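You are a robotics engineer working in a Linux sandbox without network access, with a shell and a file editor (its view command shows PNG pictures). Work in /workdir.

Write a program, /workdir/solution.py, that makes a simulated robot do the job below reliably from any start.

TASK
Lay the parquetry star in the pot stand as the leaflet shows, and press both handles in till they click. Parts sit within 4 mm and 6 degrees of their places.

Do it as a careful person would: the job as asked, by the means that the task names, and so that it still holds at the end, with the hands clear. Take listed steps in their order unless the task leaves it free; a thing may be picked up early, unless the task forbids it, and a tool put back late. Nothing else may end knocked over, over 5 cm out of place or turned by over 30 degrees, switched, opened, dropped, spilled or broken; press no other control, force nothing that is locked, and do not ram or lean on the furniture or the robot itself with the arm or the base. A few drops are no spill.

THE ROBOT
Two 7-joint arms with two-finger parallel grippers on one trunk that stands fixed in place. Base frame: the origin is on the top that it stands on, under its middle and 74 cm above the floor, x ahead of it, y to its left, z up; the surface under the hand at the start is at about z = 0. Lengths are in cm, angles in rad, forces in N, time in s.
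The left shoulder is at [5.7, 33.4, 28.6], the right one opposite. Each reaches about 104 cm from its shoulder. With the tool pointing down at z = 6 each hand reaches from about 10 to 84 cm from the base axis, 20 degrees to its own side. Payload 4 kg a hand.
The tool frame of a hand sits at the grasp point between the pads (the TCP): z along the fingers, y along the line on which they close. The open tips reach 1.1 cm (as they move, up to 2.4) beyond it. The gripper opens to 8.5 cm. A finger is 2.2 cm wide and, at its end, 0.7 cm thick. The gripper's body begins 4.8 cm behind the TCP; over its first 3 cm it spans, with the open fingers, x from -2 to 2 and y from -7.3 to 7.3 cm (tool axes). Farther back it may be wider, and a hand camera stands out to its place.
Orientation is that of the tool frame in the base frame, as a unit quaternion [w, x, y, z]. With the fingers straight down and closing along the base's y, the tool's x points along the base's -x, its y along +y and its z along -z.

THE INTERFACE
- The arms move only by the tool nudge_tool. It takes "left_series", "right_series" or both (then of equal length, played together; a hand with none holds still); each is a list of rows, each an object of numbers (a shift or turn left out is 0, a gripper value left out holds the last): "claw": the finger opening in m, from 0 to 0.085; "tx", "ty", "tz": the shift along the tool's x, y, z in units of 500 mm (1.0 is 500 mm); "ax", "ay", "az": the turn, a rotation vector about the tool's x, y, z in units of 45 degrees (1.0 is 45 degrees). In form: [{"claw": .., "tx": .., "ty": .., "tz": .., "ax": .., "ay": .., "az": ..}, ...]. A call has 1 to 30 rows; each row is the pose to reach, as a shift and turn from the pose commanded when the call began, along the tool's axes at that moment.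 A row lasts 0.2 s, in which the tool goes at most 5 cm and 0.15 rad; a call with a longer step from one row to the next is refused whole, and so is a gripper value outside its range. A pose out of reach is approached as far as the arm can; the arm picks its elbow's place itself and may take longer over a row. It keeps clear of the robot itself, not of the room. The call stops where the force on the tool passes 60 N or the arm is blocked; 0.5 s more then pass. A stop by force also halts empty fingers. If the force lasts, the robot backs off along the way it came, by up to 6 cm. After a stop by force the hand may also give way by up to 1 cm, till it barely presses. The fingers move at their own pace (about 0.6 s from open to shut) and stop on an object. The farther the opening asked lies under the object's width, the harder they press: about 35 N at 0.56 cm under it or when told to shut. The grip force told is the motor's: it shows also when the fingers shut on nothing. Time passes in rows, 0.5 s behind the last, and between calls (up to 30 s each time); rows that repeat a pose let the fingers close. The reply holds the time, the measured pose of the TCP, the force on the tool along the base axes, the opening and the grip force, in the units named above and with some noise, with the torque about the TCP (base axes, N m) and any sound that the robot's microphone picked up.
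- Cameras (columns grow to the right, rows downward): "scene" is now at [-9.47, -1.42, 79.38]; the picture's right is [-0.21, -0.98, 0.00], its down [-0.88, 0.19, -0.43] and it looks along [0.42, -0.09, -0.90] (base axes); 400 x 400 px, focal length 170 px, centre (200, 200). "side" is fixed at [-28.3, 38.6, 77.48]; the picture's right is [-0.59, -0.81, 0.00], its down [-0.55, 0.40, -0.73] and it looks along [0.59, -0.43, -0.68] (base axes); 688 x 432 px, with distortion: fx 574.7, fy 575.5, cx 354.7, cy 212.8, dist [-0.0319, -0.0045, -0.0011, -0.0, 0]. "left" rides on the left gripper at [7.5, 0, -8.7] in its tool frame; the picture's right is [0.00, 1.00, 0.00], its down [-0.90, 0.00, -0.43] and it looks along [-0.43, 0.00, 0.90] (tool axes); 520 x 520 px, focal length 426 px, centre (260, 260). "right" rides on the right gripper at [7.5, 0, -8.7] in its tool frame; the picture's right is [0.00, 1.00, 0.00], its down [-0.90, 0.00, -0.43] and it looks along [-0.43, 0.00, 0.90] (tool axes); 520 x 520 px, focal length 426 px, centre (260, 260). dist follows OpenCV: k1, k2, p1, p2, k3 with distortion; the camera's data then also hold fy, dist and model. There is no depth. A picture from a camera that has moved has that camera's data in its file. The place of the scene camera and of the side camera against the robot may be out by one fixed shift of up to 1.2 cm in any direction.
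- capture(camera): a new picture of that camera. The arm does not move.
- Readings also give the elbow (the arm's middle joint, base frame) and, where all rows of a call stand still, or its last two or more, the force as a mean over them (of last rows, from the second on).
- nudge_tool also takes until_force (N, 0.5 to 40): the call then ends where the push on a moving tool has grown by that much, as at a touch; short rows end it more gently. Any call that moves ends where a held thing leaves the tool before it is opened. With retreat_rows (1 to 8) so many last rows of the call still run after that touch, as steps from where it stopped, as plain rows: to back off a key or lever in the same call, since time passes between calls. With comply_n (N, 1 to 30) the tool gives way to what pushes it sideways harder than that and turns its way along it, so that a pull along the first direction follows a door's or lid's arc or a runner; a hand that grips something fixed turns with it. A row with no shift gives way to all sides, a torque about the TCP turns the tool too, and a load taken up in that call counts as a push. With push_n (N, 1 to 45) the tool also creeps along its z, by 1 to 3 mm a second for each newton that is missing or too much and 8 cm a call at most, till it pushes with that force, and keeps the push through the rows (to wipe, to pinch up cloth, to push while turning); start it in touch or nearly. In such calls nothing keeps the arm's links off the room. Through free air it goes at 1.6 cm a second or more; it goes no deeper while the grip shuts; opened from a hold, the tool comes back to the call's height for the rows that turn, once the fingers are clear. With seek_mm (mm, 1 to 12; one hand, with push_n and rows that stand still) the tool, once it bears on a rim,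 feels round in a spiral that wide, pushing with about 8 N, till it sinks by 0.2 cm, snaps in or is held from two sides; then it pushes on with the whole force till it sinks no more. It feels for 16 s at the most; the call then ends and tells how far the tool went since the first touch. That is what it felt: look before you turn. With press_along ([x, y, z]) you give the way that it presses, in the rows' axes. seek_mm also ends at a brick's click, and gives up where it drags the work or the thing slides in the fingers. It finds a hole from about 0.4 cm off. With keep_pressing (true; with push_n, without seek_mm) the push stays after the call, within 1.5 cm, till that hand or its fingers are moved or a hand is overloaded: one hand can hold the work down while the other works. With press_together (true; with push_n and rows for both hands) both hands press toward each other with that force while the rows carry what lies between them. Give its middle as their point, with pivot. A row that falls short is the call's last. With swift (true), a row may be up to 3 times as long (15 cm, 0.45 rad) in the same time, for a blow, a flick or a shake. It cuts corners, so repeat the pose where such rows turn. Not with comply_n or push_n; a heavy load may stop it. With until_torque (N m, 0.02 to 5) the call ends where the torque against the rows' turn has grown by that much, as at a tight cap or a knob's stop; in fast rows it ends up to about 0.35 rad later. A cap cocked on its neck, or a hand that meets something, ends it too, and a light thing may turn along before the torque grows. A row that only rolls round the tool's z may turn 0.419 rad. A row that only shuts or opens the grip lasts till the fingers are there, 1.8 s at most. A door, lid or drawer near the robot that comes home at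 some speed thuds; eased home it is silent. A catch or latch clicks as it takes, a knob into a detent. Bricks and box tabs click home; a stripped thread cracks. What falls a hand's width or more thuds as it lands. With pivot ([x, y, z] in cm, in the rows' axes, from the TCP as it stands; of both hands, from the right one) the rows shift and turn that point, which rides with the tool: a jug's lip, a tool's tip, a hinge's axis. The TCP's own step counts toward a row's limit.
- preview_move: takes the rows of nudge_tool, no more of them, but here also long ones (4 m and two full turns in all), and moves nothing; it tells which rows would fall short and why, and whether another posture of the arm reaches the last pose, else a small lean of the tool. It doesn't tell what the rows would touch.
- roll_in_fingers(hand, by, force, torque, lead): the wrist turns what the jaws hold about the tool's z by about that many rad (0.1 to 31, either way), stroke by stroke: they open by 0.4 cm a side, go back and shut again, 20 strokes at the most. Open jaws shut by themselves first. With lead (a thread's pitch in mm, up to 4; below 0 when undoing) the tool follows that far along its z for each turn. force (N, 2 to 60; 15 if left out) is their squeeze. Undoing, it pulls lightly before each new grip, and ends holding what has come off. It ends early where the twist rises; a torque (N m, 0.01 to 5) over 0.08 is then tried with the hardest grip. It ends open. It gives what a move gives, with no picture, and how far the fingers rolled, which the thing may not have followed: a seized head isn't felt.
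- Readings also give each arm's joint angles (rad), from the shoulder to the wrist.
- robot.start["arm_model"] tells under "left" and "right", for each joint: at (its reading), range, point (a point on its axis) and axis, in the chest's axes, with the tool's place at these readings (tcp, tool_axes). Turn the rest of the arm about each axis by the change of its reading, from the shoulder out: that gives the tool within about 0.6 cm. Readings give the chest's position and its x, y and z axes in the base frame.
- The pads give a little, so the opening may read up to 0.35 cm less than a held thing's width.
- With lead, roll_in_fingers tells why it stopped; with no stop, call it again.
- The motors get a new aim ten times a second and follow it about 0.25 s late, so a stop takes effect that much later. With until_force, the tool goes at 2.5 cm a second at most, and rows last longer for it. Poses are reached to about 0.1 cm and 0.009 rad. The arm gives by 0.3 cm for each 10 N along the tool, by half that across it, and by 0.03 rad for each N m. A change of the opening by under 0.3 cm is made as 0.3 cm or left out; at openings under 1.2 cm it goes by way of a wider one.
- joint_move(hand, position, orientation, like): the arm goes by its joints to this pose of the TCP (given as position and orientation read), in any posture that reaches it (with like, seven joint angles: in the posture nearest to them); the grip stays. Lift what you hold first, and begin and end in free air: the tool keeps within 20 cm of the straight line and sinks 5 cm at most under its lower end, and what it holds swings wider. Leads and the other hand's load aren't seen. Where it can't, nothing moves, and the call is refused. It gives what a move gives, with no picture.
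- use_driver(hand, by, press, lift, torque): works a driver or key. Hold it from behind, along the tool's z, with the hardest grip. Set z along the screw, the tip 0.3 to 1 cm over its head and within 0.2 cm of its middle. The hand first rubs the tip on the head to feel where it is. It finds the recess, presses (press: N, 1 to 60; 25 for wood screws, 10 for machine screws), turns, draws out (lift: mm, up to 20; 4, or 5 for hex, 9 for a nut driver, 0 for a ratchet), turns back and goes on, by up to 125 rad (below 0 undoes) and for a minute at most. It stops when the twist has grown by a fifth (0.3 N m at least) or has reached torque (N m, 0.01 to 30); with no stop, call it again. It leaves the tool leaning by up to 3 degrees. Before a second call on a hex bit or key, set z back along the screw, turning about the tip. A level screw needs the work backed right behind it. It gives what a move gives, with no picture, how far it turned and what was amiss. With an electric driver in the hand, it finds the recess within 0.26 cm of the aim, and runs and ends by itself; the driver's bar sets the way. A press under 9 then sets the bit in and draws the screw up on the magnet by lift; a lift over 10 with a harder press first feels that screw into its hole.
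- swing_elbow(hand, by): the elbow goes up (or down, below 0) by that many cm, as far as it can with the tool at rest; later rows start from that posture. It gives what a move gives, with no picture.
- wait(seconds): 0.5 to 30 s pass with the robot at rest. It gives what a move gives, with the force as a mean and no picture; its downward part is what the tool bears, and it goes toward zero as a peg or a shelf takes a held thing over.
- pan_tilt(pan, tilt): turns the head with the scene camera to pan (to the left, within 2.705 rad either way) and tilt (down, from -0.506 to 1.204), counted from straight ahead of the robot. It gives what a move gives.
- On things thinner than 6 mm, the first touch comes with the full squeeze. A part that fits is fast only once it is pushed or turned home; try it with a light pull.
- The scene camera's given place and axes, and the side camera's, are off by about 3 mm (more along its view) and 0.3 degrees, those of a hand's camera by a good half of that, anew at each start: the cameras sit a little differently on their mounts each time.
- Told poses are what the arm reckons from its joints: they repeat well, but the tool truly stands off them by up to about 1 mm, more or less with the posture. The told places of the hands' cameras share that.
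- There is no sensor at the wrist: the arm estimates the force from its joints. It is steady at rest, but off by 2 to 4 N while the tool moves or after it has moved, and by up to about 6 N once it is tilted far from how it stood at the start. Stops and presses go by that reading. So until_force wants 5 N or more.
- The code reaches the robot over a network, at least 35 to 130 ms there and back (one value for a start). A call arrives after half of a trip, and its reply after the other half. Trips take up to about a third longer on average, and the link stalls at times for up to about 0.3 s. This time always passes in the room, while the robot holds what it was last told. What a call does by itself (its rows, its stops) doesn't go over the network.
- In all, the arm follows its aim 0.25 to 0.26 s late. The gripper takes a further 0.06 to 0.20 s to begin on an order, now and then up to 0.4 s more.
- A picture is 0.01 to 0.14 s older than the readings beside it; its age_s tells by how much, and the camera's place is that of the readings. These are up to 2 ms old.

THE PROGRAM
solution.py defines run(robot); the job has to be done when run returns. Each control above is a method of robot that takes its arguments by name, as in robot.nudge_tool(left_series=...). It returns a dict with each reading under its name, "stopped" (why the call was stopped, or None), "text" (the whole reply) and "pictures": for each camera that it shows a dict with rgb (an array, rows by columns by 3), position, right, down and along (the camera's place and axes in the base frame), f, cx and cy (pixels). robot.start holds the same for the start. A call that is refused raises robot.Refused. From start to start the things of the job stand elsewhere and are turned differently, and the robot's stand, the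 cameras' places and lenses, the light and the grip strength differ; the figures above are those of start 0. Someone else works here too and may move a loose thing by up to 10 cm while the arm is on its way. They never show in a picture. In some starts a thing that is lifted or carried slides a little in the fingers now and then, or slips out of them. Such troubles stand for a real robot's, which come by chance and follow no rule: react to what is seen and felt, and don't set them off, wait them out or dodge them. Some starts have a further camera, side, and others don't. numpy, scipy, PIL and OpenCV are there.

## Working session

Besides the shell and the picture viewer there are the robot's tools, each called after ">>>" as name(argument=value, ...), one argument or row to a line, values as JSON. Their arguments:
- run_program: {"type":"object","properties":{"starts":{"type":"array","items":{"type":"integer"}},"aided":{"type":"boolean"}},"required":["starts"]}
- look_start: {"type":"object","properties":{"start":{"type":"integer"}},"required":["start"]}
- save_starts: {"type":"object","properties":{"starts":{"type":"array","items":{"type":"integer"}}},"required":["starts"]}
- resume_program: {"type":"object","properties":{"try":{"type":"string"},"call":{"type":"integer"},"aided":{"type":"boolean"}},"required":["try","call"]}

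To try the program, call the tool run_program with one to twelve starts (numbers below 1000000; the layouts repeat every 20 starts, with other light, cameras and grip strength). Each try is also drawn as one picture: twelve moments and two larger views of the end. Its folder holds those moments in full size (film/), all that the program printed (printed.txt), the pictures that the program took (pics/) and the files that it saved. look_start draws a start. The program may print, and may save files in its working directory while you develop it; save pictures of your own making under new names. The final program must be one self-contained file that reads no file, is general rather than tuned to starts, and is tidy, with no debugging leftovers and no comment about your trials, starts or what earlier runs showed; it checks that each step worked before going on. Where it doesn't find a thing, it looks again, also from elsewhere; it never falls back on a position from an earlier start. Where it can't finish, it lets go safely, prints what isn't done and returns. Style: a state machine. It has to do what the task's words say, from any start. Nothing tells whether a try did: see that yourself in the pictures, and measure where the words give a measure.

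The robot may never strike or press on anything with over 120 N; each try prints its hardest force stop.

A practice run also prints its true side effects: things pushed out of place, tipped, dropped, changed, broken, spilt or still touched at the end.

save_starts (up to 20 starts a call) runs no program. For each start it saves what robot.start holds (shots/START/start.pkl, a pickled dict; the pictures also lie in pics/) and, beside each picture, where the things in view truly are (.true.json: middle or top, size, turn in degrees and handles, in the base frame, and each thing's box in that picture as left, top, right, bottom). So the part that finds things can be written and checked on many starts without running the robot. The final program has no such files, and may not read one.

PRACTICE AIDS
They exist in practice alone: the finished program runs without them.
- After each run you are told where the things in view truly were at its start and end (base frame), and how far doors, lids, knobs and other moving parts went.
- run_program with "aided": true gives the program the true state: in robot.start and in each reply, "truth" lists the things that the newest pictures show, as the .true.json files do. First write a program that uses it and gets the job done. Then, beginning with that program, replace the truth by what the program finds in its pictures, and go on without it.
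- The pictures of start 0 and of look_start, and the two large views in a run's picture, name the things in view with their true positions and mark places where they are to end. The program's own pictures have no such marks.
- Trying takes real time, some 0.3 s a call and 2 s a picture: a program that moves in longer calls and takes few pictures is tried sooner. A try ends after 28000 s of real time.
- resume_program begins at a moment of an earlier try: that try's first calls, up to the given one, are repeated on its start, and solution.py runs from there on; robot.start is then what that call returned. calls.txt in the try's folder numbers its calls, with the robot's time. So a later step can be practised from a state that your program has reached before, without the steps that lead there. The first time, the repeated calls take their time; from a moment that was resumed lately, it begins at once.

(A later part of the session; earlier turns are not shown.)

```bash
cd /workdir && cat src/job.py
```

```text
# ---------------------------------------------------------------- the job

class Job:
    """A state machine: each state is a method that returns the next state."""

    STEP_LIMIT, SURVEY_LIMIT, BUMP_LIMIT = 420, 7, 3

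    def __init__(self, robot):
        self.robot = robot
        self.arms = [Arm(robot, side) for side in ("left", "right")]
        self.scene = Scene(self.arms)
        self.planner = Planner(self.scene, self.arms)
        self.task = self.thing = self.place = None
        self.holding = self.inspected = self.way_is_free = False
        self.surveys = self.bumps = 0

    def run(self):
        state = self.retract
        for _ in range(self.STEP_LIMIT):
            if state == self.finish or self.bumps >= self.BUMP_LIMIT:
                break
            try:
                state = state()
            except (self.robot.Refused, ValueError, cv2.error):
                state = self.put_aside if self.holding else self.survey
        self.finish()

    # ------------------------------------------------------------ moving about

    def park(self, arm):
        side = np.sign(arm.shoulder[1])
        pose = hand_down(arm.shoulder * [1, 1, 0] + 28 * heading(side * rad(72)) + 32 * UP, side * rad(30))
        if np.linalg.norm(arm.pose.p - pose.p) > 3:
            self.travel(arm, pose, claw=OPEN, lowest=32)
        return np.linalg.norm(arm.pose.p - pose.p) < 6

    def travel(self, arm, goal, claw=None, lowest=0.0):
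        """Goes to the goal over everything that is in the way, as low as that allows."""
        if arm is self.planner.busy and not self.way_is_free:
            return False
        points = hand_points(max(arm.width, claw or 0))
        if self.holding and arm is self.task.arm:
            points = np.vstack([points, self.task.hold(self.task.thing.points())])
        if abs(arm.joints[2]) > 0.6:
            arm.raise_elbow()
        way = arm.way(arm.aim, arm.joints, goal)
        for height in np.arange(max(lowest, min(way[0].p[2], goal.p[2])), 42, 1.0):
            raised = [arm.lifted(pose, height) for pose in way]
            if self.clear(raised, points, 0.9):
                whole = [arm.lifted(way[0], min(height, 14)), *raised, arm.lifted(goal, min(height, 14)), goal]
                if arm.keeps_wrist(raised, arm.joints) and arm.can_follow(whole):
                    return self.unhindered(arm, arm.follow(whole, claw=claw) or arm.catch_up(goal))
                break
        if self.holding and arm is self.task.arm and not self.task.swings:
            return False
        return self.unhindered(arm, self.swing(arm, goal, points, claw, lowest))

    def unhindered(self, arm, arrived):
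        self.bumps += bool(not arrived and arm.stopped and "left the tool" not in arm.stopped)
        return arrived

    def swing(self, arm, goal, points, claw, lowest):
        """Goes to the goal by the joints, higher up, where a straight way would lock the wrist."""
        for height in np.arange(max(lowest, 16), 42, 5.0):
            start, end = arm.lifted(arm.aim, height), arm.lifted(goal, height)
            rise, descent = [arm.lifted(arm.aim, 14), start], [arm.lifted(goal, 14), goal]
            if arm.strain(end) == np.inf or not arm.can_follow(rise):
                continue
            if arm.follow(rise, claw=claw):
                way = [arm.tool_at(joints) for joints in np.linspace(arm.joints, arm.posture(end), 25)]
                if max(map(arm.overreach, way)) < 1.5 and self.clear(way, points, 2.9) and arm.swing_to(end):
                    return arm.can_follow(descent) and arm.follow(descent)
            if arm.stopped:
                break
        return False

    def clear(self, way, points, margin):
        """Whether the way passes over all that is known, and over the stand wherever that may be by now."""
        if self.scene.stand is None:
            return min(pose.p[2] for pose in way) >= 28
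        swept = np.vstack([pose(points) for pose in way])
        return swept[:, 2].min() > 3.1 + margin and self.scene.room().gap(swept) > margin

    def take_over(self, arm):
        """Gets the other arm out of this one's way."""
        self.planner.busy = arm
        self.way_is_free = all(self.park(other) for other in self.arms if other is not arm)

    def overview(self, arm, p, height, count=2):
        """Views of the point from above, with the hand turned another way for each."""
        views, room, yaw = [], self.scene.room(), arm.aim.yaw
        for z, turned in itertools.product((height, height + 8), rad([0, 40, -40, 80, -80, 120, -120, 160, -160])):
            pose = hand_down(p * [1, 1, 0] + z * UP, yaw + turned)
            if (len(views) < count and all(abs(wrap(pose.yaw - view.tool.yaw)) > rad(70) for view in views)
                    and arm.strain(pose) < 1.2 and room.gap(pose(hand_points(OPEN))) > 1
                    and self.travel(arm, pose, claw=None if self.holding else OPEN)):
                views.append(arm.look())
        return views

    def take_best(self, poses):
        """The arm and the pose, of those given, that go together best; the other arm makes way."""
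        arm, pose = min(itertools.product(self.arms, poses),
                        key=lambda pair: pair[0].strain(pair[1]) + 0.4 * (pair[0] is not self.planner.busy))
        self.take_over(arm)
        return arm, pose

    def arm_over(self, p):
        return self.take_best([hand_down(p * [1, 1, 0] + 14 * UP, yaw) for yaw in rad([0, 60, -60])])[0]

    # ------------------------------------------------------------ states

    def retract(self):
        """Draws both hands in, level, so that the arms can rise without meeting the shelf."""
        for arm in self.arms:
            p = np.minimum(arm.aim.p, [34, np.inf, np.inf])
            arm.move(Pose(p, rot_z(arm.bearing(p) - arm.bearing(arm.aim.p)) @ arm.aim.R))
        return self.survey

    def survey(self):
        """Sweeps both hand cameras over the table and finds everything on it."""
        scene = self.scene
        if self.surveys == self.SURVEY_LIMIT:
            return self.finish
        shift = np.array([(0, 0, 0), (4, 8, -2), (-3, -5, -3), (5, 3, 0)][self.surveys % 4])
        self.surveys += 1
        self.planner.refused.clear()
        views = []
        for arm, stations in zip(self.arms, ((52, 36, 20, 4), (-58, -42, -26, -10))):
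            self.take_over(arm)
            own = [arm.look() for y in stations
                   if self.travel(arm, hand_down(shift + (37, y, 33), 0.0, rad(-15)), claw=OPEN, lowest=33)]
            if arm.tint is None:
                mount, match = camera_mount(own) if len(own) > 2 else (None, 0)
                if match < 0.6:
                    return self.survey
                arm.mount, arm.tint = mount, board_tint(own)
                own = [view.corrected(arm.mount, arm.tint) for view in own]
            views += own
        scene.board = scene.board or find_board(views)
        scene.leaflet = (scene.board and find_leaflet(views, scene.board)) or scene.leaflet
        stand = scene.leaflet and find_stand(views, scene.stand.yaw if scene.stand else 0.0)
        if not stand:
            return self.survey
        scene.stand = stand.pose
        scene.scan(views)
        return self.inspect if any(scene.over_stand(thing) for thing in scene.loose) else self.choose

    def choose(self):
        scene = self.scene
        for place in scene.places:
            if place.filled and not (place.true and place.home) and place.tries < 6:
                self.place = place
                return self.press if place.kind == "handle" else self.slide if place.home else self.feel
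        places = scene.open_places()
        if not places or (places[0].kind == "handle" and len(places) == 2 and not self.inspected):
            return self.finish if self.inspected else self.inspect
        self.task = self.planner.next_task()
        if self.task:
            return self.approach
        if scene.half_laid():
            thing, self.place = scene.half_laid()
            self.place.seen = thing.pose
            scene.loose.remove(thing)
            return self.nudge
        self.thing = min(self.planner.wanted(), key=lambda thing: thing.failures, default=None)
        if self.thing is None:
            return self.survey
        self.thing.fail(0.5)
        return self.shove if self.thing.seen_closely else self.search

    def approach(self):
        """Looks at the part closely from two sides, since it may have been moved."""
        task, scene = self.task, self.scene
        arm, thing, grasp = task.arm, task.thing, task.grasp()
        self.thing = thing
        self.take_over(arm)
        room = scene.room()
        ways = thing.pose.R[:, 1] * [1, 1, 0], heading(arm.bearing(grasp.p))
        aside = [grasp.backed(9).moved(2 * UP + 6 * s * way) for way in ways for s in (1, -1)]
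        first = min(aside, key=lambda pose: arm.strain(pose) + 9 * (room.gap(pose(hand_points(OPEN))) < 1.5)
                    + 0.5 * aside.index(pose))
        if not self.travel(arm, first, claw=OPEN):
            return self.refuse
        views = [arm.look()]
        if not self.travel(arm, grasp.backed(5), claw=max(task.grip.opening, 6.0)):
            return self.refuse
        views.append(arm.look())
        scene.scan(views)
        if thing not in scene.loose:
            thing.fail(1.0, arm)
            return self.search
        usable = (self.planner.graspable(thing, task.grip, scene.room(without=thing))
                  and arm.strain(task.grasp()) < np.inf)
        shift = np.linalg.norm(task.grasp().p - grasp.p) + 5 * np.linalg.norm(rotvec(task.grasp().R @ grasp.R.T))
        if usable and shift < 3.5:
            return self.pick
        thing.fail(0.2)
        return self.choose

    def refuse(self):
        """Notes a grip that the arm could not get to."""
        self.planner.refused.add((self.task.arm, self.task.thing, self.task.grip))
        self.task.thing.fail(0.3, self.task.arm)
        return self.choose

    def search(self):
        """Looks around where a part was last, after it has been moved, has slipped or can't be taken."""
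        scene, p = self.scene, self.thing.pose.p
        views = self.overview(self.arm_over(p), p, 19.0, count=3)
        if not views:
            return self.survey
        scene.refit_stand(views)
        scene.scan(views)
        for thing in scene.loose:
            thing.seen_closely = flat_distance(thing.pose.p, p) < 6
        return self.inspect if flat_distance(p, scene.stand.p) < 15 else self.choose

    def shove(self):
        """Pushes a part that no grip fits into the open, or else takes a neighbour away."""
        shove = self.planner.shove(self.thing)
        if shove is None or self.thing.failures % 3 >= 2:
            self.task = self.planner.make_room(self.thing)
            if self.task or shove is None:
                return self.approach if self.task else self.survey
        arm = shove.arm
        self.take_over(arm)
        if not self.travel(arm, shove.start.moved(3.5 * UP), claw=0):
            self.planner.refused.add((arm, self.thing, "shove"))
            return self.choose
        arm.grip(0)
        if arm.move(shove.start, until_force=7, step=1.0):
            arm.move(shove.end, until_force=10, step=0.5)
            arm.move(arm.aim.moved(0.5 * unit(shove.start.p - shove.end.p)))
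        arm.move(arm.aim.moved(4 * UP))
        return self.search

    def inspect(self):
        """Looks over the whole stand: what lies in each place, and whether anything lies astray."""
        scene = self.scene
        views = self.overview(self.arm_over(scene.stand.p), scene.stand.p, 15.0, count=3)
        if len(views) < 2 or not scene.refit_stand(views):
            return self.survey
        for place in scene.places:
            if place.kind != "handle" and not place.perched:
                scene.judge(place, views)
        scene.scan(views)
        scene.adopt_handles()
        self.inspected = True
        return self.choose

    def pick(self):
        task = self.task
        arm, grip, grasp = task.arm, task.grip, task.grasp()
        task.origin = task.thing.pose
        if not (arm.move(grasp.backed(2.5), claw=grip.opening) and arm.can_follow([grasp])):
            return self.refuse
        if arm.move_exactly(grasp, [0, 0, 2], 0.06, until_force=12):
            arm.grip(grip.width - 0.6)
            self.holding = abs(arm.width - grip.width) < 0.3
            task.hold = task.taken = Pose((arm.pose.inverse() @ task.thing.pose).p * [1, 0, 1], task.hold.R)
        if self.holding and arm.move(arm.aim.moved(2.5 * UP), step=1.0) and self.still_held():
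            self.scene.loose.remove(task.thing)
            return self.carry if task.place else self.put_aside
        task.thing.fail(1.0, arm)
        self.let_go(grip.opening)
        return self.search

    def still_held(self):
        arm = self.task.arm
        self.task.thing.pose = arm.pose @ self.task.hold
        return abs(arm.width - self.task.grip.width) < 0.3

    def let_go(self, opening):
        arm = self.task.arm
        arm.grip(opening)
        self.holding = False
        arm.move(arm.aim.backed(4), step=1.5)

    def lost(self):
        """The part has left the fingers."""
        self.still_held()
        self.holding = False
        self.scene.missing.append(self.task.thing)
        self.task.arm.move(self.task.arm.aim.moved(3 * UP))
        return self.search

    def measure_hold(self, view):
        """Finds how the part sits in the fingers, as it was taken or slid since, and tells whether it is there."""
        task = self.task

        def fit(sigma, reaches):
            guess = view.tool @ task.taken
            if task.thing.is_handle:
                return fit_handle(guess, [view], sigma, view.tool.R, reaches)
            return fit_model(guess, [view], tile_edges, sigma, view.tool.R, reaches)

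        best = fit((0.1, 0.03, 0.04, 0.008, 0.1 if task.thing.is_handle else 0.012, 0.008), (10, 5, 3))
        slid = fit((0.4, 0.04, 0.3, 0.015, 0.15, 0.01), (30, 12, 5, 3))
        if slid.match > max(0.55, best.match + 0.15):
            best, task.taken = slid, view.tool.inverse() @ slid.pose
        if best.match > 0.55:
            task.hold = view.tool.inverse() @ best.pose
        return self.still_held() and best.match > 0.55

    def carry(self):
        task = self.task
        arm, goal = task.arm, self.scene.stand @ task.goal
        hover = task.tool_for(goal.moved((2.6 if not task.thing.is_handle else 2.8) * UP))
        arrived = self.travel(arm, hover)
        if not self.still_held():
            return self.lost
        if not arrived:
            self.planner.refused.add((arm, task.place, round(hover.yaw)))
            return self.put_aside
        return self.align

    def align(self):
        """Sees the held part and the stand in one picture."""
        task, scene = self.task, self.scene
        view = task.arm.look()
        if not self.measure_hold(view):
            return self.put_aside if self.still_held() else self.lost
        if not scene.refit_stand([view], task.thing.solids(), slack=0.25 if task.thing.is_handle else 0.08):
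            return self.regain_stand
        tool = task.tool_for(scene.stand @ task.goal)
        if np.linalg.norm(rotvec(task.hold.R @ task.grip.tool.R)) > 0.2 or task.arm.strain(tool) == np.inf:
            return self.put_aside
        return self.insert if task.thing.is_handle else self.lay

    def regain_stand(self):
        """Looks for the stand from higher up, with the part still in the hand."""
        task, scene = self.task, self.scene
        task.thing.fail(0.5, task.arm)
        views = self.overview(task.arm, scene.stand.p, 26.0)
        if not self.still_held():
            return self.lost
        return self.carry if task.thing.failures % 1.5 < 1 and scene.relocate_stand(views) else self.put_aside

    def put_aside(self):
        """Sets the held part down on a free spot, or else back where it was."""
        task, scene = self.task, self.scene
        arm = task.arm
        if task.place:
            task.thing.fail(0.5, task.arm)
        goals = itertools.chain([] if task.place else [task.goal], self.planner.resting_poses(task), [task.origin])
        for goal in itertools.islice(goals, 6):
            arrived = self.travel(arm, task.tool_for(goal.moved(2.5 * UP)))
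            if not self.still_held():
                return self.lost
            if arrived:
                self.measure_hold(arm.look())
                arm.move(task.tool_for(goal.moved(0.1 * UP)), until_force=7)
                self.still_held()
                self.let_go(min(OPEN, task.grip.width + 1.0))
                scene.loose.append(task.thing)
                return self.choose
        return self.finish

    def lay(self):
        """Lowers the tile a little outside its place, slides it in till it is clear of the rim and lets it go."""
        task, scene = self.task, self.scene
        arm, opening = task.arm, TILE_WIDTH + 0.7
        outward = unit(scene.stand.R @ task.goal.p * [1, 1, 0]) * (task.thing.kind != "cream")
        over_rim = (STAND_DEPTH + 0.15) * UP
        if not arm.move(task.tool_for((scene.stand @ task.goal).moved(over_rim + 0.9 * outward)), until_force=8):
            return self.withdraw
        view = arm.look()
        if not self.measure_hold(view):
            return self.withdraw
        scene.refit_stand([view], task.thing.solids(), slack=0.05)
        goal, room = scene.stand @ Pose(task.goal.p * [0.988, 0.988, 1], task.goal.R), scene.room()
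        fingers = np.vstack([hand_points(TILE_WIDTH), hand_points(opening)])
        drop = next((z for z in np.arange(0.08, 1.1, 0.02)
                     if room.gap(task.tool_for(goal.moved(z * UP))(fingers)) > 0.14), None)
        if drop is None:
            return self.withdraw
        level = max(drop, over_rim[2]) * UP
        if not (arm.follow([task.tool_for(goal.moved(level + d * outward)) for d in (0.9, 0)], step=0.3)
                and arm.move_exactly(task.tool_for(goal.moved(drop * UP)), task.hold.p, step=0.3)):
            return self.withdraw
        if not self.still_held():
            return self.lost
        self.let_go(opening)
        self.place, task.place.tries = task.place, 0
        return self.check

    def withdraw(self):
        """Lifts the part off its place after a try that did not work."""
        task = self.task
        task.arm.move(task.arm.aim.moved(2.5 * UP), step=1.0)
        if not self.still_held():
            return self.lost
        task.thing.fail(0.5, task.arm)
        return self.align if task.thing.failures % 1.5 < 1 else self.put_aside

    def check(self):
        """Looks from two sides whether the tile has dropped into its place."""
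        scene, place = self.scene, self.place
        p = (scene.stand @ place.pose).p
        views = self.overview(self.planner.busy, p, 11.0)
        self.inspected = False
        place.filled, place.home, place.perched = True, False, False
        if len(views) < 2 or not scene.refit_stand(views):
            return self.inspect
        scene.judge(place, views)
        return self.choose if place.filled else self.inspect

    def reach_over(self, p):
        """Brings shut fingers just above the point, and gives the arm and the tool's pose that touches it."""
        yaws = self.planner.busy.aim.yaw + rad([0, 60, -60, 180])
        arm, touch = self.take_best([hand_down(p + finger_reach(0) * UP, yaw) for yaw in yaws])
        if not self.travel(arm, touch.moved(1.5 * UP), claw=0):
            return arm, None
        arm.grip(0)
        return arm, touch

    def slide(self):
        """Draws a tile that lies off its place there, with the finger tips pressing lightly on its top."""
        place = self.place
        place.tries += 1
        goal = self.scene.stand @ place.pose
        arm, touch = self.reach_over(np.append(place.seen.p[:2], STAND_TOP + place.pose.p[2]))
        if touch is None:
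            return self.choose
        arm.move(touch.moved(-0.2 * UP), step=0.3, hold=2)
        shift, turned = (goal.p - place.seen.p) * [1, 1, 0], wrap(goal.yaw - place.seen.yaw, np.pi)
        arm.move(Pose(touch.p - 0.2 * UP + shift, rot_z(turned) @ touch.R), step=0.1, hold=1)
        arm.move(arm.aim.moved(2 * UP), step=1.0)
        return self.check

    def feel(self):
        """Presses lightly on the tile's outer part, which seats it and tells whether it is down."""
        place = self.place
        p = self.scene.stand(place.pose.p + (0.6 if place.kind == "red" else 1.2) * unit(place.pose.p * [1, 1, 0]))
        arm, touch = self.reach_over(np.append(p[:2], STAND_TOP + place.pose.p[2]))
        if touch is None:
            place.tries += 1
            return self.choose
        arm.move(touch.moved(-0.2 * UP), step=0.3, hold=2)
        place.home = arm.pose.p[2] - touch.p[2] < 0.2
        arm.move(touch.moved(2 * UP), step=1.0)
        if place.home or not place.tries:
            return self.choose if place.home else self.nudge
        place.filled, place.perched = False, True
        return self.inspect

    def nudge(self):
        """Pushes a tile that rests on the rim or on a neighbour into its place, from behind."""
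        scene, place = self.scene, self.place
        place.tries += 1
        goal = scene.stand @ place.pose
        shift = (goal.p - place.seen.p) * [1, 1, 0]
        way = unit(shift * (np.linalg.norm(shift) > 0.45) + 0.2 * unit((scene.stand.p - goal.p) * [1, 1, 0]))
        yaw = np.arctan2(way[1], way[0])
        along, across, _ = ((goal(TILE_POINTS) - goal.p) @ rot_z(yaw)).T
        p = goal.p + (along[np.abs(across) < 0.8].min() - 1.1 + 0.06 * place.tries) * way + (finger_reach(0) + 0.2) * UP
        arm, end = self.take_best([hand_down(p, yaw + turned) for turned in (0, np.pi)])
        start = end.moved(-(1.0 + np.linalg.norm(shift)) * way)
        if self.travel(arm, start.moved(3 * UP), claw=0) and arm.move(start, until_force=7, step=1.0):
            arm.move(end, until_force=10, step=0.15)
            arm.move(arm.aim.moved(-way), step=0.5)
        arm.move(arm.aim.moved(3 * UP))
        return self.check

    def insert(self):
        """Feeds the handle's pegs into the holes of a tab."""
        task, scene = self.task, self.scene
        arm, pegs = task.arm, [0, 0, -PEG_END]
        arm.heard = ""
        seat, free = scene.stand @ task.goal, PEG_END - COLLAR
        for offset in [np.zeros(3), *ring(polygon(0.2 if task.thing.failures % 1 else 0.13, 5), 0.0)[:, 0]]:
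            above = seat.moved(offset + (free + 0.25) * UP)
            if offset.any() and not (arm.move(task.tool_for(above), step=0.5) and self.measure_hold(arm.look())):
                return self.withdraw
            if not arm.move_exactly(task.tool_for(above), task.hold(pegs), step=0.5):
                return self.withdraw
            tool = task.tool_for(seat.moved(offset))
            arm.move(tool.moved(0.1 * UP), until_force=6, step=0.15)
            if not self.still_held():
                return self.lost
            if task.thing.pose.p[2] - seat.p[2] < 0.5:
                break
        else:
            return self.withdraw
        self.let_go(OPEN)
        task.place.filled = task.place.true = True
        task.place.home, task.place.tries = arm.heard_click(), 0
        return self.choose

    def press(self):
        """Presses on the middle of a handle's bar with shut fingers, ever harder till it clicks."""
        scene, place = self.scene, self.place
        place.tries += 1
        self.inspected = False
        seat = scene.stand @ place.pose
        arm, above = self.take_best([seat @ hand_down(9 * UP, yaw) for yaw in (0, np.pi)])
        if not self.travel(arm, above, claw=OPEN):
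            return self.choose
        view = arm.look()
        scene.refit_stand([view], slack=0.1)
        seat = scene.stand @ place.pose
        fit = fit_handle(seat, [view], (0.1, 0.1, 0.15, 0.03, 0.03, 0.02))
        seen = fit.match > 0.55 and np.linalg.norm(fit.pose.p - seat.p) < 0.6
        if not (seen or place.seen):
            place.filled = False
            return self.inspect
        touch = Pose((fit.pose if seen else place.seen).p + (finger_reach(0) + BAR_WIDTH / 2) * UP, above.R)
        arm.heard = ""
        arm.move(touch.moved(1.5 * UP), claw=0, hold=4)
        rest = arm.force[2]
        arm.move(touch.moved(-0.5 * UP), until_force=6, step=0.2)
        pushed = arm.aim
        for _ in range(14):
            place.home = arm.heard_click()
            if place.home or abs(arm.force[2] - rest) > 50 or touch.p[2] - arm.pose.p[2] > 0.8:
                break
            arm.aim, pushed = pushed, pushed.moved(-0.2 * UP)
            arm.move(pushed, hold=1)
        arm.move(touch.moved(4 * UP), step=1.0)
        place.seen = None
        return self.choose

    def finish(self):
        if self.holding:
            self.task.arm.move(self.task.arm.aim.moved(-self.task.arm.aim.p[2] * UP), until_force=7)
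            self.let_go(OPEN)
        for arm in self.arms:
            self.park(arm)
        places = self.scene.places
        missing = [f"{sum(p.kind == kind and not p.filled for p in places)} {kind} not in place"
                   for kind in ORDER if any(p.kind == kind and not p.filled for p in places)]
        missing += ["a handle did not click" if p.kind == "handle" else f"a {p.kind} tile does not lie true"
                    for p in places if p.filled and not (p.true and p.home)]
        print("Not done: " + "; ".join(missing) if missing else "The star is laid and both handles have clicked.")


def run(robot):
    Job(robot).run()
```

```bash
cd /workdir && cat src/plan.py src/scene.py
```

```text
# ---------------------------------------------------------------- choosing grips and places

class Grip:
    """A way to hold a part: the tool's pose in the part's frame, and the finger openings."""

    def __init__(self, tool, width, opening, cost=0.0, fits=True):
        self.tool, self.width, self.opening, self.cost = tool, width, opening, cost
        self.fits = fits


def tile_grips():
    """By the top of two opposite sides, so that the finger tips stay above the tiles already laid;
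    or deeper, aslant or by two corners, only to move a tile that is hard to reach."""
    def deep(yaw, pitch, width, cost):
        tool = hand_down((abs(np.sin(rad(pitch))) - 0.95) * UP, rad(yaw), rad(pitch)).backed(finger_reach(width))
        return Grip(tool, width, width + 1.1, cost, fits=False)

    grips, reach = [], finger_reach(TILE_WIDTH)
    for yaw in (30, -30, 150, -150):
        for slide, depth, opening, cost in ((0, 0.5, 4.7, 0), (0, 0.5, 4.1, 0.5), (0, 0.35, 4.3, 1.5),
                                            (0.7, 0.5, 4.1, 2), (-0.7, 0.5, 4.1, 2)):
            tool = hand_down(slide * heading(rad(yaw)) + (reach - depth) * UP, rad(yaw))
            grips.append(Grip(tool, TILE_WIDTH, opening, cost))
        grips += [deep(yaw, pitch, TILE_WIDTH, 0) for pitch in (-30, -18, 18, 30)]
    return grips + [deep(yaw, pitch, width, 2) for yaw, width in ((0, 4.0), (180, 4.0), (90, 6.65), (-90, 6.65))
                    for pitch in (0, -20, 20)]


def handle_grips():
    """By the bar's ends, which leaves the pegs in view to be fitted; or in other ways, only to move it."""
    grips = []
    for side in (0, np.pi):
        for slant in (52, 61, 70):
            R = hand_down([0, 0, 0], side, -rad(slant)).R
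            tool = Pose(-R @ [0.5, 0, finger_reach(BAR_LENGTH) - 0.22], R)
            grips.append(Grip(tool, BAR_LENGTH, 8.3, abs(slant - 61) / 60))
        for slant, offset in itertools.product(rad([0, 35, 80, 95, 110, 125, 140]), (0.5, -0.5)):
            R = hand_down([0, 0, 0], side, -slant).R
            tool = Pose(-R @ [offset, 0, finger_reach(BAR_LENGTH) - 0.25], R)
            grips.append(Grip(tool, BAR_LENGTH, 8.2, 1.6, fits=False))
        for slant, pitch, (depth, opening) in itertools.product(
                rad([0, 50, -50, 70, -70, 90, -90, 110, -110, 130, -130]), rad([0, -22, 22]), ((0.4, 2.8), (0.2, 2.2))):
            R = rot_y(slant) @ hand_down([0, 0, 0], side + np.pi / 2, pitch).R
            tool = Pose(-R[:, 2] * (finger_reach(BAR_WIDTH) - depth + 0.7 * abs(pitch)), R)
            grips.append(Grip(tool, BAR_WIDTH, opening, 2 - 4 * depth + 2 * abs(pitch), fits=False))
    return grips


TILE_GRIPS, HANDLE_GRIPS = tile_grips(), handle_grips()


class Task:
    """One part's trip: the arm, the grip, and its place in the stand or a spot to put it down."""

    def __init__(self, cost, arm, thing, grip, place=None, goal=None):
        self.cost, self.arm, self.thing, self.grip, self.place, self.goal = cost, arm, thing, grip, place, goal
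        self.hold = self.taken = grip.tool.inverse()
        self.origin, self.swings = thing.pose, False

    def grasp(self):
        return self.thing.pose @ self.grip.tool

    def tool_for(self, pose):
        """The tool's pose that puts the held part at this pose."""
        return pose @ self.hold.inverse()


class Shove:
    """A push with shut fingers, from one tool pose to another, that moves a part into the open."""

    def __init__(self, cost, arm, thing, start, end):
        self.cost, self.arm, self.thing, self.start, self.end = cost, arm, thing, start, end


class Planner:
    FAILURE_LIMIT = 9

    def __init__(self, scene, arms):
        self.scene, self.arms = scene, arms
        self.refused = set()
        self.busy, self.may_swing = None, False

    def strain(self, arm, tool):
        return max(arm.strain(tool), arm.strain(tool.moved(5 * UP)))

    def carries(self, task, tool):
        """Whether the part can be carried to this tool pose; a swing is high, and the last resort."""
        return self.may_swing or task.swings or task.arm.carries_low(task.grasp(), tool)

    def graspable(self, thing, grip, room):
        """Whether the hand has room to come in and shut."""
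        tool = thing.pose @ grip.tool
        way_in = [tool.backed(d)(hand_points(grip.opening + 0.3)) for d in (0, 1, 3, 6)]
        return room.gap(tool(hand_points(grip.width)), 0.1) > 0 and room.gap(np.vstack(way_in), 0.1) > 0.06

    def grasps(self, thing, room, to_fit=False):
        """The tasks, without a goal yet, by which the part can be taken up; the best first."""
        tasks = []
        for grip in HANDLE_GRIPS if thing.is_handle else TILE_GRIPS:
            tool = thing.pose @ grip.tool
            lean = np.pi - tool.tilt
            if lean < rad(75 if thing.is_handle and grip.fits else 42) and (grip.fits or not to_fit):
                cost = grip.cost + (0 if grip.fits else 2 * lean)
                tasks += [Task(cost + self.strain(arm, tool) + (arm is thing.failed_arm), arm, thing, grip)
                          for arm in self.arms if (arm, thing, grip) not in self.refused]
        return (task for task in sorted(tasks, key=lambda task: task.cost)
                if task.cost < np.inf and self.graspable(thing, task.grip, room))

    def fittings(self, task, places, room):
        """The ways in which the task's grip can bring its part to one of the places."""
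        ways = []
        for place in places if task.grip.fits else ():
            for pose in (place.pose, place.pose @ HALF_TURN):
                goal = self.scene.stand @ pose
                tool = task.tool_for(goal.moved((0 if task.thing.is_handle else 0.8) * UP))
                strain = self.strain(task.arm, tool)
                if (strain < np.inf and (task.arm, place, round(tool.yaw)) not in self.refused
                        and room.gap(tool(hand_points(task.grip.opening)), 0.2) > 0.1 and self.carries(task, tool)):
                    ways.append(Task(task.cost + strain, task.arm, task.thing, task.grip, place, pose))
        return ways

    def direct(self, things, places):
        """The best task that brings one of the parts to one of the places; places with few ways go first."""
        ways = []
        for thing in things:
            room = self.scene.room(without=thing)
            for task in self.grasps(thing, room, to_fit=True):
                if any(way.thing is thing and way.arm is task.arm and way.cost < task.cost - 0.3 for way in ways):
                    continue
                task.cost += (3 * thing.failures + 0.01 * flat_distance(thing.pose.p, self.scene.stand.p)
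                              + 0.4 * (task.arm is not self.busy))
                ways += self.fittings(task, places, room)
        arms = {place: len({way.arm for way in ways if way.place is place}) for place in places}
        return min(ways, key=lambda way: way.cost + 1.5 * arms[way.place], default=None)

    def spots(self, near, room):
        """Free, level spots on the board or the table, the nearest first."""
        points = lattice((14, 46), (-48, 48), (0, 0), 2) + [0, self.scene.board.p[1], 0]
        patch = ring(np.vstack([polygon(4.7, 12), polygon(2.6, 6), polygon(0.5, 3)]), 0.0)[:, 0]
        tried = []
        for p in sorted(points, key=lambda p: flat_distance(p, near)):
            if any(flat_distance(p, other) < 3.5 for other in tried):
                continue
            levels = self.scene.level(p + patch)
            if np.ptp(levels) == 0 and levels[0] <= BOARD_TOP and room.gap(p + patch + (levels[0] + 0.8) * UP) > 0.7:
                tried.append(p)
                yield p + levels[0] * UP

    def rests(self, task, p, room):
        """The poses in which the task's part can be put down on the spot, each with its cost."""
        for yaw in rad(np.arange(0, 360, 45)):
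            if task.thing.is_handle:
                poses = [Pose(p + 0.65 * UP, rot_z(yaw) @ rot_y(side * np.pi / 2)) for side in (-1, 1)]
                goal = min(poses, key=lambda pose: task.tool_for(pose).R[2, 2])
            else:
                goal = Pose(p + TILE_THICKNESS * UP, rot_z(yaw))
            tool = task.tool_for(goal.moved(0.2 * UP))
            cost = self.strain(task.arm, tool)
            if (cost < 1.5 and room.gap(tool(hand_points(task.grip.width + 0.8)), 0.1) > 0.05
                    and self.carries(task, tool)):
                yield cost, goal

    def resting_poses(self, task):
        """The easiest pose on each of the nearest free spots."""
        room = self.scene.room(without=task.thing)
        for p in itertools.islice(self.spots(task.thing.pose.p, room), 0, 20, 4):
            yield from (goal for _, goal in sorted(self.rests(task, p, room), key=lambda pair: pair[0])[:1])

    def set_aside(self, task, places):
        """The task with a free spot for its goal, from which the part can then be brought to one of the places."""
        thing, room, ways = task.thing, self.scene.room(without=task.thing), []
        for count, p in enumerate(itertools.islice(self.spots(thing.pose.p, room), 30)):
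            for cost, goal in self.rests(task, p, room):
                onward = [way.cost for first in self.grasps(Thing(thing.kind, goal), room, to_fit=True)
                          for way in self.fittings(first, places, room)] if places else []
                if onward or not places:
                    ways.append((cost + min(onward, default=0) + 0.1 * count, goal))
            if ways and min(cost for cost, _ in ways) < 0.6 + 0.3 * count:
                break
        if not ways:
            return None
        return Task(task.cost, task.arm, thing, task.grip, goal=min(ways, key=lambda way: way[0])[1])

    def detour(self, things, places):
        """A task that moves one of the parts to where it can be taken better."""
        for thing in sorted(things, key=lambda thing: thing.failures):
            for task in itertools.islice(self.grasps(thing, self.scene.room(without=thing)), 5):
                aside = self.set_aside(task, places)
                if aside:
                    return aside
        return None

    def shove(self, thing):
        """The push that leaves the part most in the open, or None."""
        scene, room, fingers = self.scene, self.scene.room(without=thing), hand_points(0.0)
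        points, middle = thing.pose(thing.points()), thing.pose(thing.middle)
        body = thing.pose(thing.middle + 0.85 * thing.body) + 0.15 * UP
        around = ring(polygon(4.8, 16), 0.0)[:, 0] + (points[:, 2].min() + 0.5) * UP
        shoves = []
        for yaw, length, arm, (turned, half) in itertools.product(
                rad(np.arange(0, 360, 15)), (1.5, 3.0), self.arms, ((np.pi / 2, 0.7), (0, 1.1))):
            way = heading(yaw)
            along, across, _ = ((points - middle) @ rot_z(yaw)).T
            front = np.abs(across) < 1.2
            if not front.any() or room.gap(np.vstack([body + t * length * way for t in (0.3, 0.6, 1)]), 0.1) < 0:
                continue
            for z in np.arange(max(points[front, 2].max() - 1.0, 0.25), points[front, 2].max() - 0.3, 0.15):
                behind = along[front & (points[:, 2] > z)].min() - half
                p = middle * [1, 1, 0] + behind * way + (z + finger_reach(0)) * UP
                touch = min((hand_down(p, yaw + turned + side) for side in (0, np.pi)), key=arm.strain)
                start, end = touch.moved(-0.7 * way), touch.moved(length * way)
                stroke = np.vstack([pose(fingers) for pose in (start, touch, touch.moved(length / 2 * way), end)])
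                if room.gap(stroke, 0.2) > 0.15:
                    target = (middle + length * way) * [1, 1, 0]
                    crowded = np.mean([room.gap((target + spot)[None], 0.1) < 0 for spot in around])
                    cost = (4 * crowded + 2 * scene.level(target) / STAND_TOP - 3 * abs(way @ thing.pose.R[:, 2])
                            + 0.3 * max(arm.strain(start), arm.strain(end)) + half
                            + 0.02 * flat_distance(target, scene.board.p)
                            + 0.4 * max(0.0, scene.leaflet.inverse()(target)[0] + 7))
                    shoves.append(Shove(cost + 2 * ((arm, thing, "shove") in self.refused), arm, thing, start, end))
                    break
        return min((shove for shove in shoves if shove.cost < np.inf), key=lambda shove: shove.cost, default=None)

    def wanted(self):
        """The loose parts to deal with now: any that lie on the stand, else those of the step that is due."""
        scene = self.scene
        things = [thing for thing in scene.loose if thing.failures < self.FAILURE_LIMIT]
        return ([thing for thing in things if scene.over_stand(thing)]
                or [thing for thing in things if thing.kind == scene.open_places()[0].kind])

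    def next_task(self):
        things, places = self.wanted(), self.scene.open_places()
        astray = any(self.scene.over_stand(thing) for thing in things)
        fitting = not astray or (len(things) == 1 and things[0].kind == places[0].kind)
        for self.may_swing in (False, True):
            task = (fitting and self.direct(things, places)) or self.detour(things, [] if astray else places)
            if task:
                task.swings = self.may_swing
                break
        self.may_swing = False
        return task

    def make_room(self, thing):
        """A task that takes one of the part's neighbours away."""
        return self.detour([other for other in self.scene.loose
                            if other is not thing and flat_distance(thing.pose.p, other.pose.p) < 7], [])


# ---------------------------------------------------------------- what is where

ORDER = ("cream", "black", "red", "handle")
HALF_TURN = Pose([0, 0, 0], rot_z(np.pi))


def lattice(x, y, z, step):
    axes = [np.linspace(a, b, 1 + int(np.ceil(abs(b - a) / step))) for a, b in (x, y, z)]
    return np.stack(np.meshgrid(*axes), axis=-1).reshape(-1, 3)


HAND_BODY = np.vstack([lattice((-2.6, 2.6), (-8, 8), (-9.5, -3), 2.2),
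                       lattice((6, 10.6), (-2, 2), (-12, -7.7), 2.2),
                       lattice((-6, -3), (-2.5, 2.5), (-12.5, -7.7), 2.5),
                       lattice((3, 8.6), (-5.2, 5.2), (-17, -13), 2.7),
                       lattice((-4.5, 4.5), (-4.5, 4.5), (-35, -10), 3)])
HANDLE_POINTS = np.vstack([HANDLE[0] * [1, 0.4, 1], *HANDLE])[::2]
TILE_POINTS = np.vstack([prism(size * np.vstack([np.linspace(a, b, 5, endpoint=False) for a, b in ring(TILE)]),
                               -TILE_THICKNESS) for size in (1, 0.5)])


@functools.cache
def hand_points(width):
    """Points that fill the hand at this opening, in the tool frame."""
    tip, half = finger_reach(width), width / 2
    finger = np.vstack([lattice((-0.85, 0.85), (half, half + 0.66), (tip, tip), 0.45),
                        lattice((-1.1, 1.1), (half, half + 0.66), (tip - 3.7, tip - 0.25), 0.7),
                        lattice((-0.8, 0.8), (half + 1.35, half + 1.35), (tip - 3.9, tip - 1.1), 0.8),
< truncated lines 279-354 >
...ongs, in the stand's frame.

    filled: the part is there; true: it is seen not to lie askew; home: it is felt to be down, or has clicked;
    perched: a tile that seems to be there is felt to stand too high, and counts as loose.
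    """

    def __init__(self, kind, pose):
        self.kind, self.pose, self.seen = kind, pose, None
        self.filled = self.true = self.home = self.perched = False
        self.tries = 0


def leaflet_pattern():
    """A cream and black star, red tiles between its points and a handle on each tab."""
    top = TILE_THICKNESS - STAND_DEPTH
    rings = (("cream", (-90, 30, 150), 3.64, 0), ("black", (90, -30, -150), 3.64, 0),
             ("red", range(0, 360, 60), 6.3, 90))
    return ([Place(kind, Pose(radius * heading(rad(angle)) + top * UP, rot_z(rad(angle + across))))
             for kind, angles, radius, across in rings for angle in angles]
            + [Place("handle", Pose((0, side * HOLE_LINE, COLLAR), rot_z(np.pi / 2))) for side in (-1, 1)])


class Scene:
    """The board, the leaflet, the stand with its places, and the loose parts."""

    def __init__(self, arms):
        self.posts = [np.array([0.0, 0.0, 0.0])] + [arm.shoulder * [1, 1, 0] for arm in arms]
        self.board = self.leaflet = self.stand = None
        self.places, self.loose, self.missing = leaflet_pattern(), [], []

    def laid(self):
        return [Thing(place.kind, self.stand @ place.pose) for place in self.places if place.filled]

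    def open_places(self):
        """The places of the step that is due."""
        for kind in ORDER:
            places = [place for place in self.places if place.kind == kind and not place.filled]
            if places:
                return places
        return []

    def room(self, without=None):
        solids = [self.board(prism(BOARD, -BOARD_TOP)), self.leaflet(LEAFLET),
                  *(self.board(prism(holder, 0, HOLDER_TOP - BOARD_TOP)) for holder in HOLDERS),
                  *(self.stand(prism(outline, -STAND_HEIGHT)) for outline in (RIM_OUTSIDE, *TABS)),
                  *(post + prism(polygon(6, 8), 0, 12) for post in self.posts)]
        return Room(solids + [s for thing in self.laid() + self.loose if thing is not without for s in thing.solids()])

    def level(self, points, tiles=()):
        """The heights of what a loose part would lie on at these points, counting the given loose tiles."""
        layers = [(self.board, BOARD, BOARD_TOP), *((self.board, holder, HOLDER_TOP) for holder in HOLDERS),
                  *((self.stand, outline, STAND_TOP) for outline in (RIM_OUTSIDE, *TABS)),
                  (self.stand, RIM_INSIDE, STAND_TOP - STAND_DEPTH),
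                  *((tile.pose, 1.04 * TILE, STAND_TOP - STAND_DEPTH + TILE_THICKNESS)
                    for tile in self.laid() if not tile.is_handle),
                  *((tile.pose, TILE, tile.pose.p[2]) for tile in tiles)]
        heights = np.zeros(np.shape(points)[:-1])
        for frame, outline, z in layers:
            offset, way = frame.inverse()(points)[..., None, :2] - outline, np.roll(outline, -1, axis=0) - outline
            inside = np.all(way[:, 0] * offset[..., 1] > way[:, 1] * offset[..., 0], axis=-1)
            heights = np.where(inside, z, heights)
        return heights

    def on_table(self, p, view):
        """Whether the view shows the table at this point, and not the leaflet or the robot."""
        hiding = [self.leaflet(LEAFLET + (1.2, 0, 0)), *(post + prism(polygon(6, 8), 0, 12) for post in self.posts)]
        return 0 < p[0] and abs(p[1]) < 76 and view.sees(view.project(p[None]), view.without(hiding, view.whole))[0]

    def over_stand(self, thing):
        x, y, _ = self.stand.inverse()(thing.pose.p)
        return np.hypot(x, y) < 10 or (abs(x) < 6 and abs(y) < 13)

    def refit_stand(self, views, hiding=(), slack=0.25):
        fit = fit_stand(self.stand, views, [*hiding, *(s for thing in self.laid() for s in thing.solids())], slack)
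        if fit.match < 0.62 + 0.02 * max(0, 16 - fit.count) or fit.count < 8:
            return False
        self.stand = fit.pose
        return True

    def relocate_stand(self, views, hiding=()):
        """Finds the stand again, also if it has been moved."""
        if self.refit_stand(views, hiding):
            return True
        fit = find_stand(views, self.stand.yaw)
        if fit:
            self.stand = fit.pose
        return fit is not None

    def judge(self, place, views):
        """Notes whether the views show the right tile in the place, and how far it lies off."""
        pose = self.stand @ place.pose
        fit = fit_model(pose, views, tile_top_edges, [0.25, 0.25, 0.2, 0.03, 0.03, 0.06], reaches=(14, 7, 5), sharp=1.3)
        off = pose.inverse() @ fit.pose
        shift, turned = np.hypot(*off.p[:2]), abs(off.yaw)
        place.filled = bool(fit.match > 0.6 and shift < 0.8 and turned < rad(12) and off.p[2] < 1.0
                            and tile_colour(fit.pose, views) == place.kind)
        place.true = bool(place.filled and shift < 0.28 + 0.02 * place.tries and turned < rad(4 + 0.3 * place.tries))
        place.home, place.seen = place.home and place.filled, fit.pose

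    def half_laid(self):
        """A loose tile that lies partly in a free place of its colour, and that place; or None."""
        for place, thing in itertools.product(self.open_places(), self.loose):
            off = (self.stand @ place.pose).inverse() @ thing.pose
            if (place.kind == thing.kind != "handle" and np.hypot(*off.p[:2]) < 2.5 and off.tilt < rad(35)
                    and abs(wrap(off.yaw, np.pi)) < rad(20) and place.tries < 5):
                return thing, place
        return None

    def adopt_handles(self):
        """Counts a loose handle that stands with its pegs in a tab's holes as put there."""
        for place, thing in itertools.product(self.places, list(self.loose)):
            off = (self.stand @ place.pose).inverse() @ thing.pose
            if (place.kind == thing.kind == "handle" and np.linalg.norm(off.p) < 0.5 and off.tilt < rad(10)
                    and abs(wrap(off.yaw, np.pi)) < rad(5)):
                self.loose.remove(thing)
                place.filled, place.true, place.home, place.seen = True, True, False, thing.pose

    def levels_about(self, points, slack, tiles=()):
        """The levels all round each point, at the distance `slack`."""
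        return self.level(points[..., None, :] + ring(polygon(slack, 5), 0.0)[:, 0], tiles)

    def supports(self, thing):
        """The loose tiles on which the part might lie."""
        return [other for other in self.loose if not other.is_handle and other.pose.tilt < rad(15)
                and flat_distance(other.pose.p, thing.pose.p) < 8 and not self.same(thing, other)]

    def unrest(self, thing):
        """How far the part is from resting: sunk into what is under it, afloat, or hanging over its support."""
        points = thing.pose(thing.middle + thing.body)
        sunk = self.levels_about(points, 0.45).min(axis=-1) - points[:, 2]
        touch = self.levels_about(points, 0.45, self.supports(thing)).max(axis=-1) - points[:, 2]
        contacts = points[touch > min(0.0, touch.max()) - 0.15 - 0.4 * np.sin(min(thing.pose.tilt, 0.6)), :2]
        footing = cv2.convexHull(contacts.astype(np.float32))
        inside = cv2.pointPolygonTest(footing, thing.pose(thing.middle)[:2].tolist(), True)
        hanging = 1.5 if thing.pose.tilt > rad(145) else np.clip(-inside, 0, 1.5)
        return 4 * np.clip(sunk.max() - 0.05, 0, 0.6) + np.clip(-touch.max(), 0, 1) + hanging

    def rate(self, thing, fit, views, patches):
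        """How well a part's fit agrees with the edges and colours in the views, and with what it must rest on."""
        beside = [s for other in self.laid() if other.kind == thing.kind for s in other.solids()]
        overlap = np.mean([view.overlap(thing.solids(), patches[view][thing.kind], view.without(beside))
                           for view in views])
        return fit.match * np.sqrt(overlap * np.sqrt(fit.shown)) - 0.13 * self.unrest(thing) + 0.14 * thing.lies_flat()

    def rested(self, thing, eye):
        """The part's pose, moved along the sight from `eye` until it just touches what is under it."""
        pose, sight = thing.pose, thing.pose.p - eye
        for _ in range(2):
            points = pose(thing.middle + thing.body)
            ground = self.levels_about(points, 0.45, self.supports(thing)).min(axis=-1)
            pose = pose.moved(np.max(ground - points[:, 2]) * sight / sight[2])
        return pose

    def fits_near(self, guess, views):
        """Fits of a part near the guess: a free one, and those that rest or lie flat on what is under it."""
        fit_part, eye = fit_loose_handle if guess.is_handle else fit_tile, views[-1].camera.p
        fits = [fit_part(guess.pose, views)]
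        free = Thing(guess.kind, fits[0].pose)
        poses = [self.rested(free, eye)] if fits[0].match > 0.55 and self.unrest(free) > 0.3 else []
        if abs(free.pose.tilt - free.is_handle * np.pi / 2) < rad(45 if free.is_handle else 25):
            grounds = np.unique(self.level(free.pose(free.middle + 0.8 * free.body), self.supports(guess)))
            poses += [free.flattened(ground, eye) for ground in grounds]
        fits += [fit_part(pose, views, resting=True) for pose in poses]
        return [fit for fit in fits if guess.is_handle or fit.match > 0.62 and fit.shown > 0.45 and (
            fit.pose.tilt > rad(50) or tile_colour(fit.pose, views) == guess.kind and stands_out(fit.pose, views))]

    def outline_guesses(self, view, known):
        """Tiles whose outline shows in the view, more or less level."""
        for guess in tile_guesses(view):
            pixel = view.project(guess.p)
            if not any(flat_distance(view.back(pixel, tile.pose.p[2]), tile.pose.p) < 1.0 and not tile.is_handle
                       and abs(wrap(guess.yaw - tile.pose.yaw, np.pi)) < rad(20) for tile in known):
                guess = Pose(view.back(pixel, max(2.0, self.level(guess.p) + 1.0)), guess.R)
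                colour = tile_colour(guess, [view])
                if colour:
                    yield Thing(colour, guess)

    def patch_guesses(self, view, known, patches):
        """For each patch of a part's colour that the known parts do not explain, the poses that cover it best."""
        for kind in ORDER:
            usable = view.without([s for thing in known if thing.kind == kind for s in thing.solids()])
            patch = patches[kind] & (usable > 0)
            labels, count = ndimage.label(ndimage.binary_dilation(patch, iterations=3 if kind == "handle" else 1))
            for label in range(1, count + 1):
                pixels = np.argwhere(patch & (labels == label))[:, ::-1]
                p = view.back(pixels.mean(axis=0), 2.0)
                area = len(pixels) * (np.linalg.norm(p - view.camera.p) / view.f) ** 2
                if not (3.5 < area < 36 and self.on_table(p, view) and unit(view.camera.p - p)[2] > 0.6):
                    continue
                model = Thing(kind, Pose(p))
                attitudes = np.array(model.attitudes())
                shapes = model.body @ attitudes.transpose(0, 2, 1)
                sight, middles = (p - view.camera.p) / (p - view.camera.p)[2], np.tile(p, (len(attitudes), 1))
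                for _ in range(2):
                    points = middles[:, None] + shapes[:, ::2]
                    ground = self.levels_about(points, 0.6, self.supports(model)).min(axis=-1)
                    middles += np.max(ground - points[..., 2], axis=1, keepdims=True) * sight
                things = [Thing(kind, Pose(middle - R @ model.middle, R)) for middle, R in zip(middles, attitudes)]
                overlaps = np.array([view.overlap(thing.solids(), patch, usable) for thing in things])
                best = []
                for k in np.argsort(-overlaps)[:40]:
                    if overlaps[k] > (0.35 if model.is_handle else 0.6) and all(
                            np.linalg.norm(rotvec(attitudes[k] @ other.pose.R.T)) > 0.4 for other in best):
                        best.append(things[k])
                yield from (thing for thing in best[:6] if thing.shown(view) > 0.8)

    def find_parts(self, views, known):
        """The loose parts that the views show, besides those known."""
        patches = {view: colour_patches(view) for view in views}
        laid, rated = self.laid(), []

        def consider(guess, source):
            near = [view for view in views if view is not source and guess.shown(view) > 0.5]
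            for fit in self.fits_near(guess, near + [source]):
                thing = Thing(guess.kind, fit.pose)
                rated.append((self.rate(thing, fit, near + [source], patches), thing, source))

        def certain():
            return laid + known + [thing for score, thing, _ in rated if score > (0.65 if thing.is_handle else 0.85)]

        for old in self.loose:
            if old not in known:
                consider(old, max(views, key=old.shown))
        for view in views:
            for guess in self.outline_guesses(view, certain()):
                if self.on_table(guess.pose.p, view) and guess.shown(view):
                    consider(guess, view)
        for view in views:
            for guess in self.patch_guesses(view, certain(), patches[view]):
                consider(guess, view)
        parts = []
        for score, thing, view in sorted(rated, key=lambda entry: -entry[0]):
            if (score > (0.3 if thing.is_handle else 0.48)
                    and not any(other.covers(thing, view) for other in known + parts)
                    and not any(self.same(thing, other, 1.5) for other in laid)):
                parts.append(thing)
        return parts

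    @staticmethod
    def same(a, b, within=3.0):
        return a.kind == b.kind and flat_distance(a.pose(a.middle), b.pose(b.middle)) < within

    def scan(self, views):
        """Brings the list of loose parts up to date with what the views show."""
        self.loose = [old for old in self.loose if not any(self.same(old, part, 1.5) for part in self.laid())]
        unseen = [old for old in self.loose if max(map(old.shown, views)) < 0.9]
        found = self.find_parts(views, unseen)
        self.missing += [old for old in self.loose if old not in unseen]
        self.loose = unseen
        for new in found:
            thing = min((old for old in self.missing if self.same(old, new)), default=new,
                        key=lambda old: flat_distance(old.pose.p, new.pose.p))
            if thing is not new:
                self.missing.remove(thing)
                thing.pose = min((new.pose, new.pose @ HALF_TURN),
                                 key=lambda pose: np.linalg.norm(rotvec(pose.R @ thing.pose.R.T)))
            self.loose.append(thing)
```

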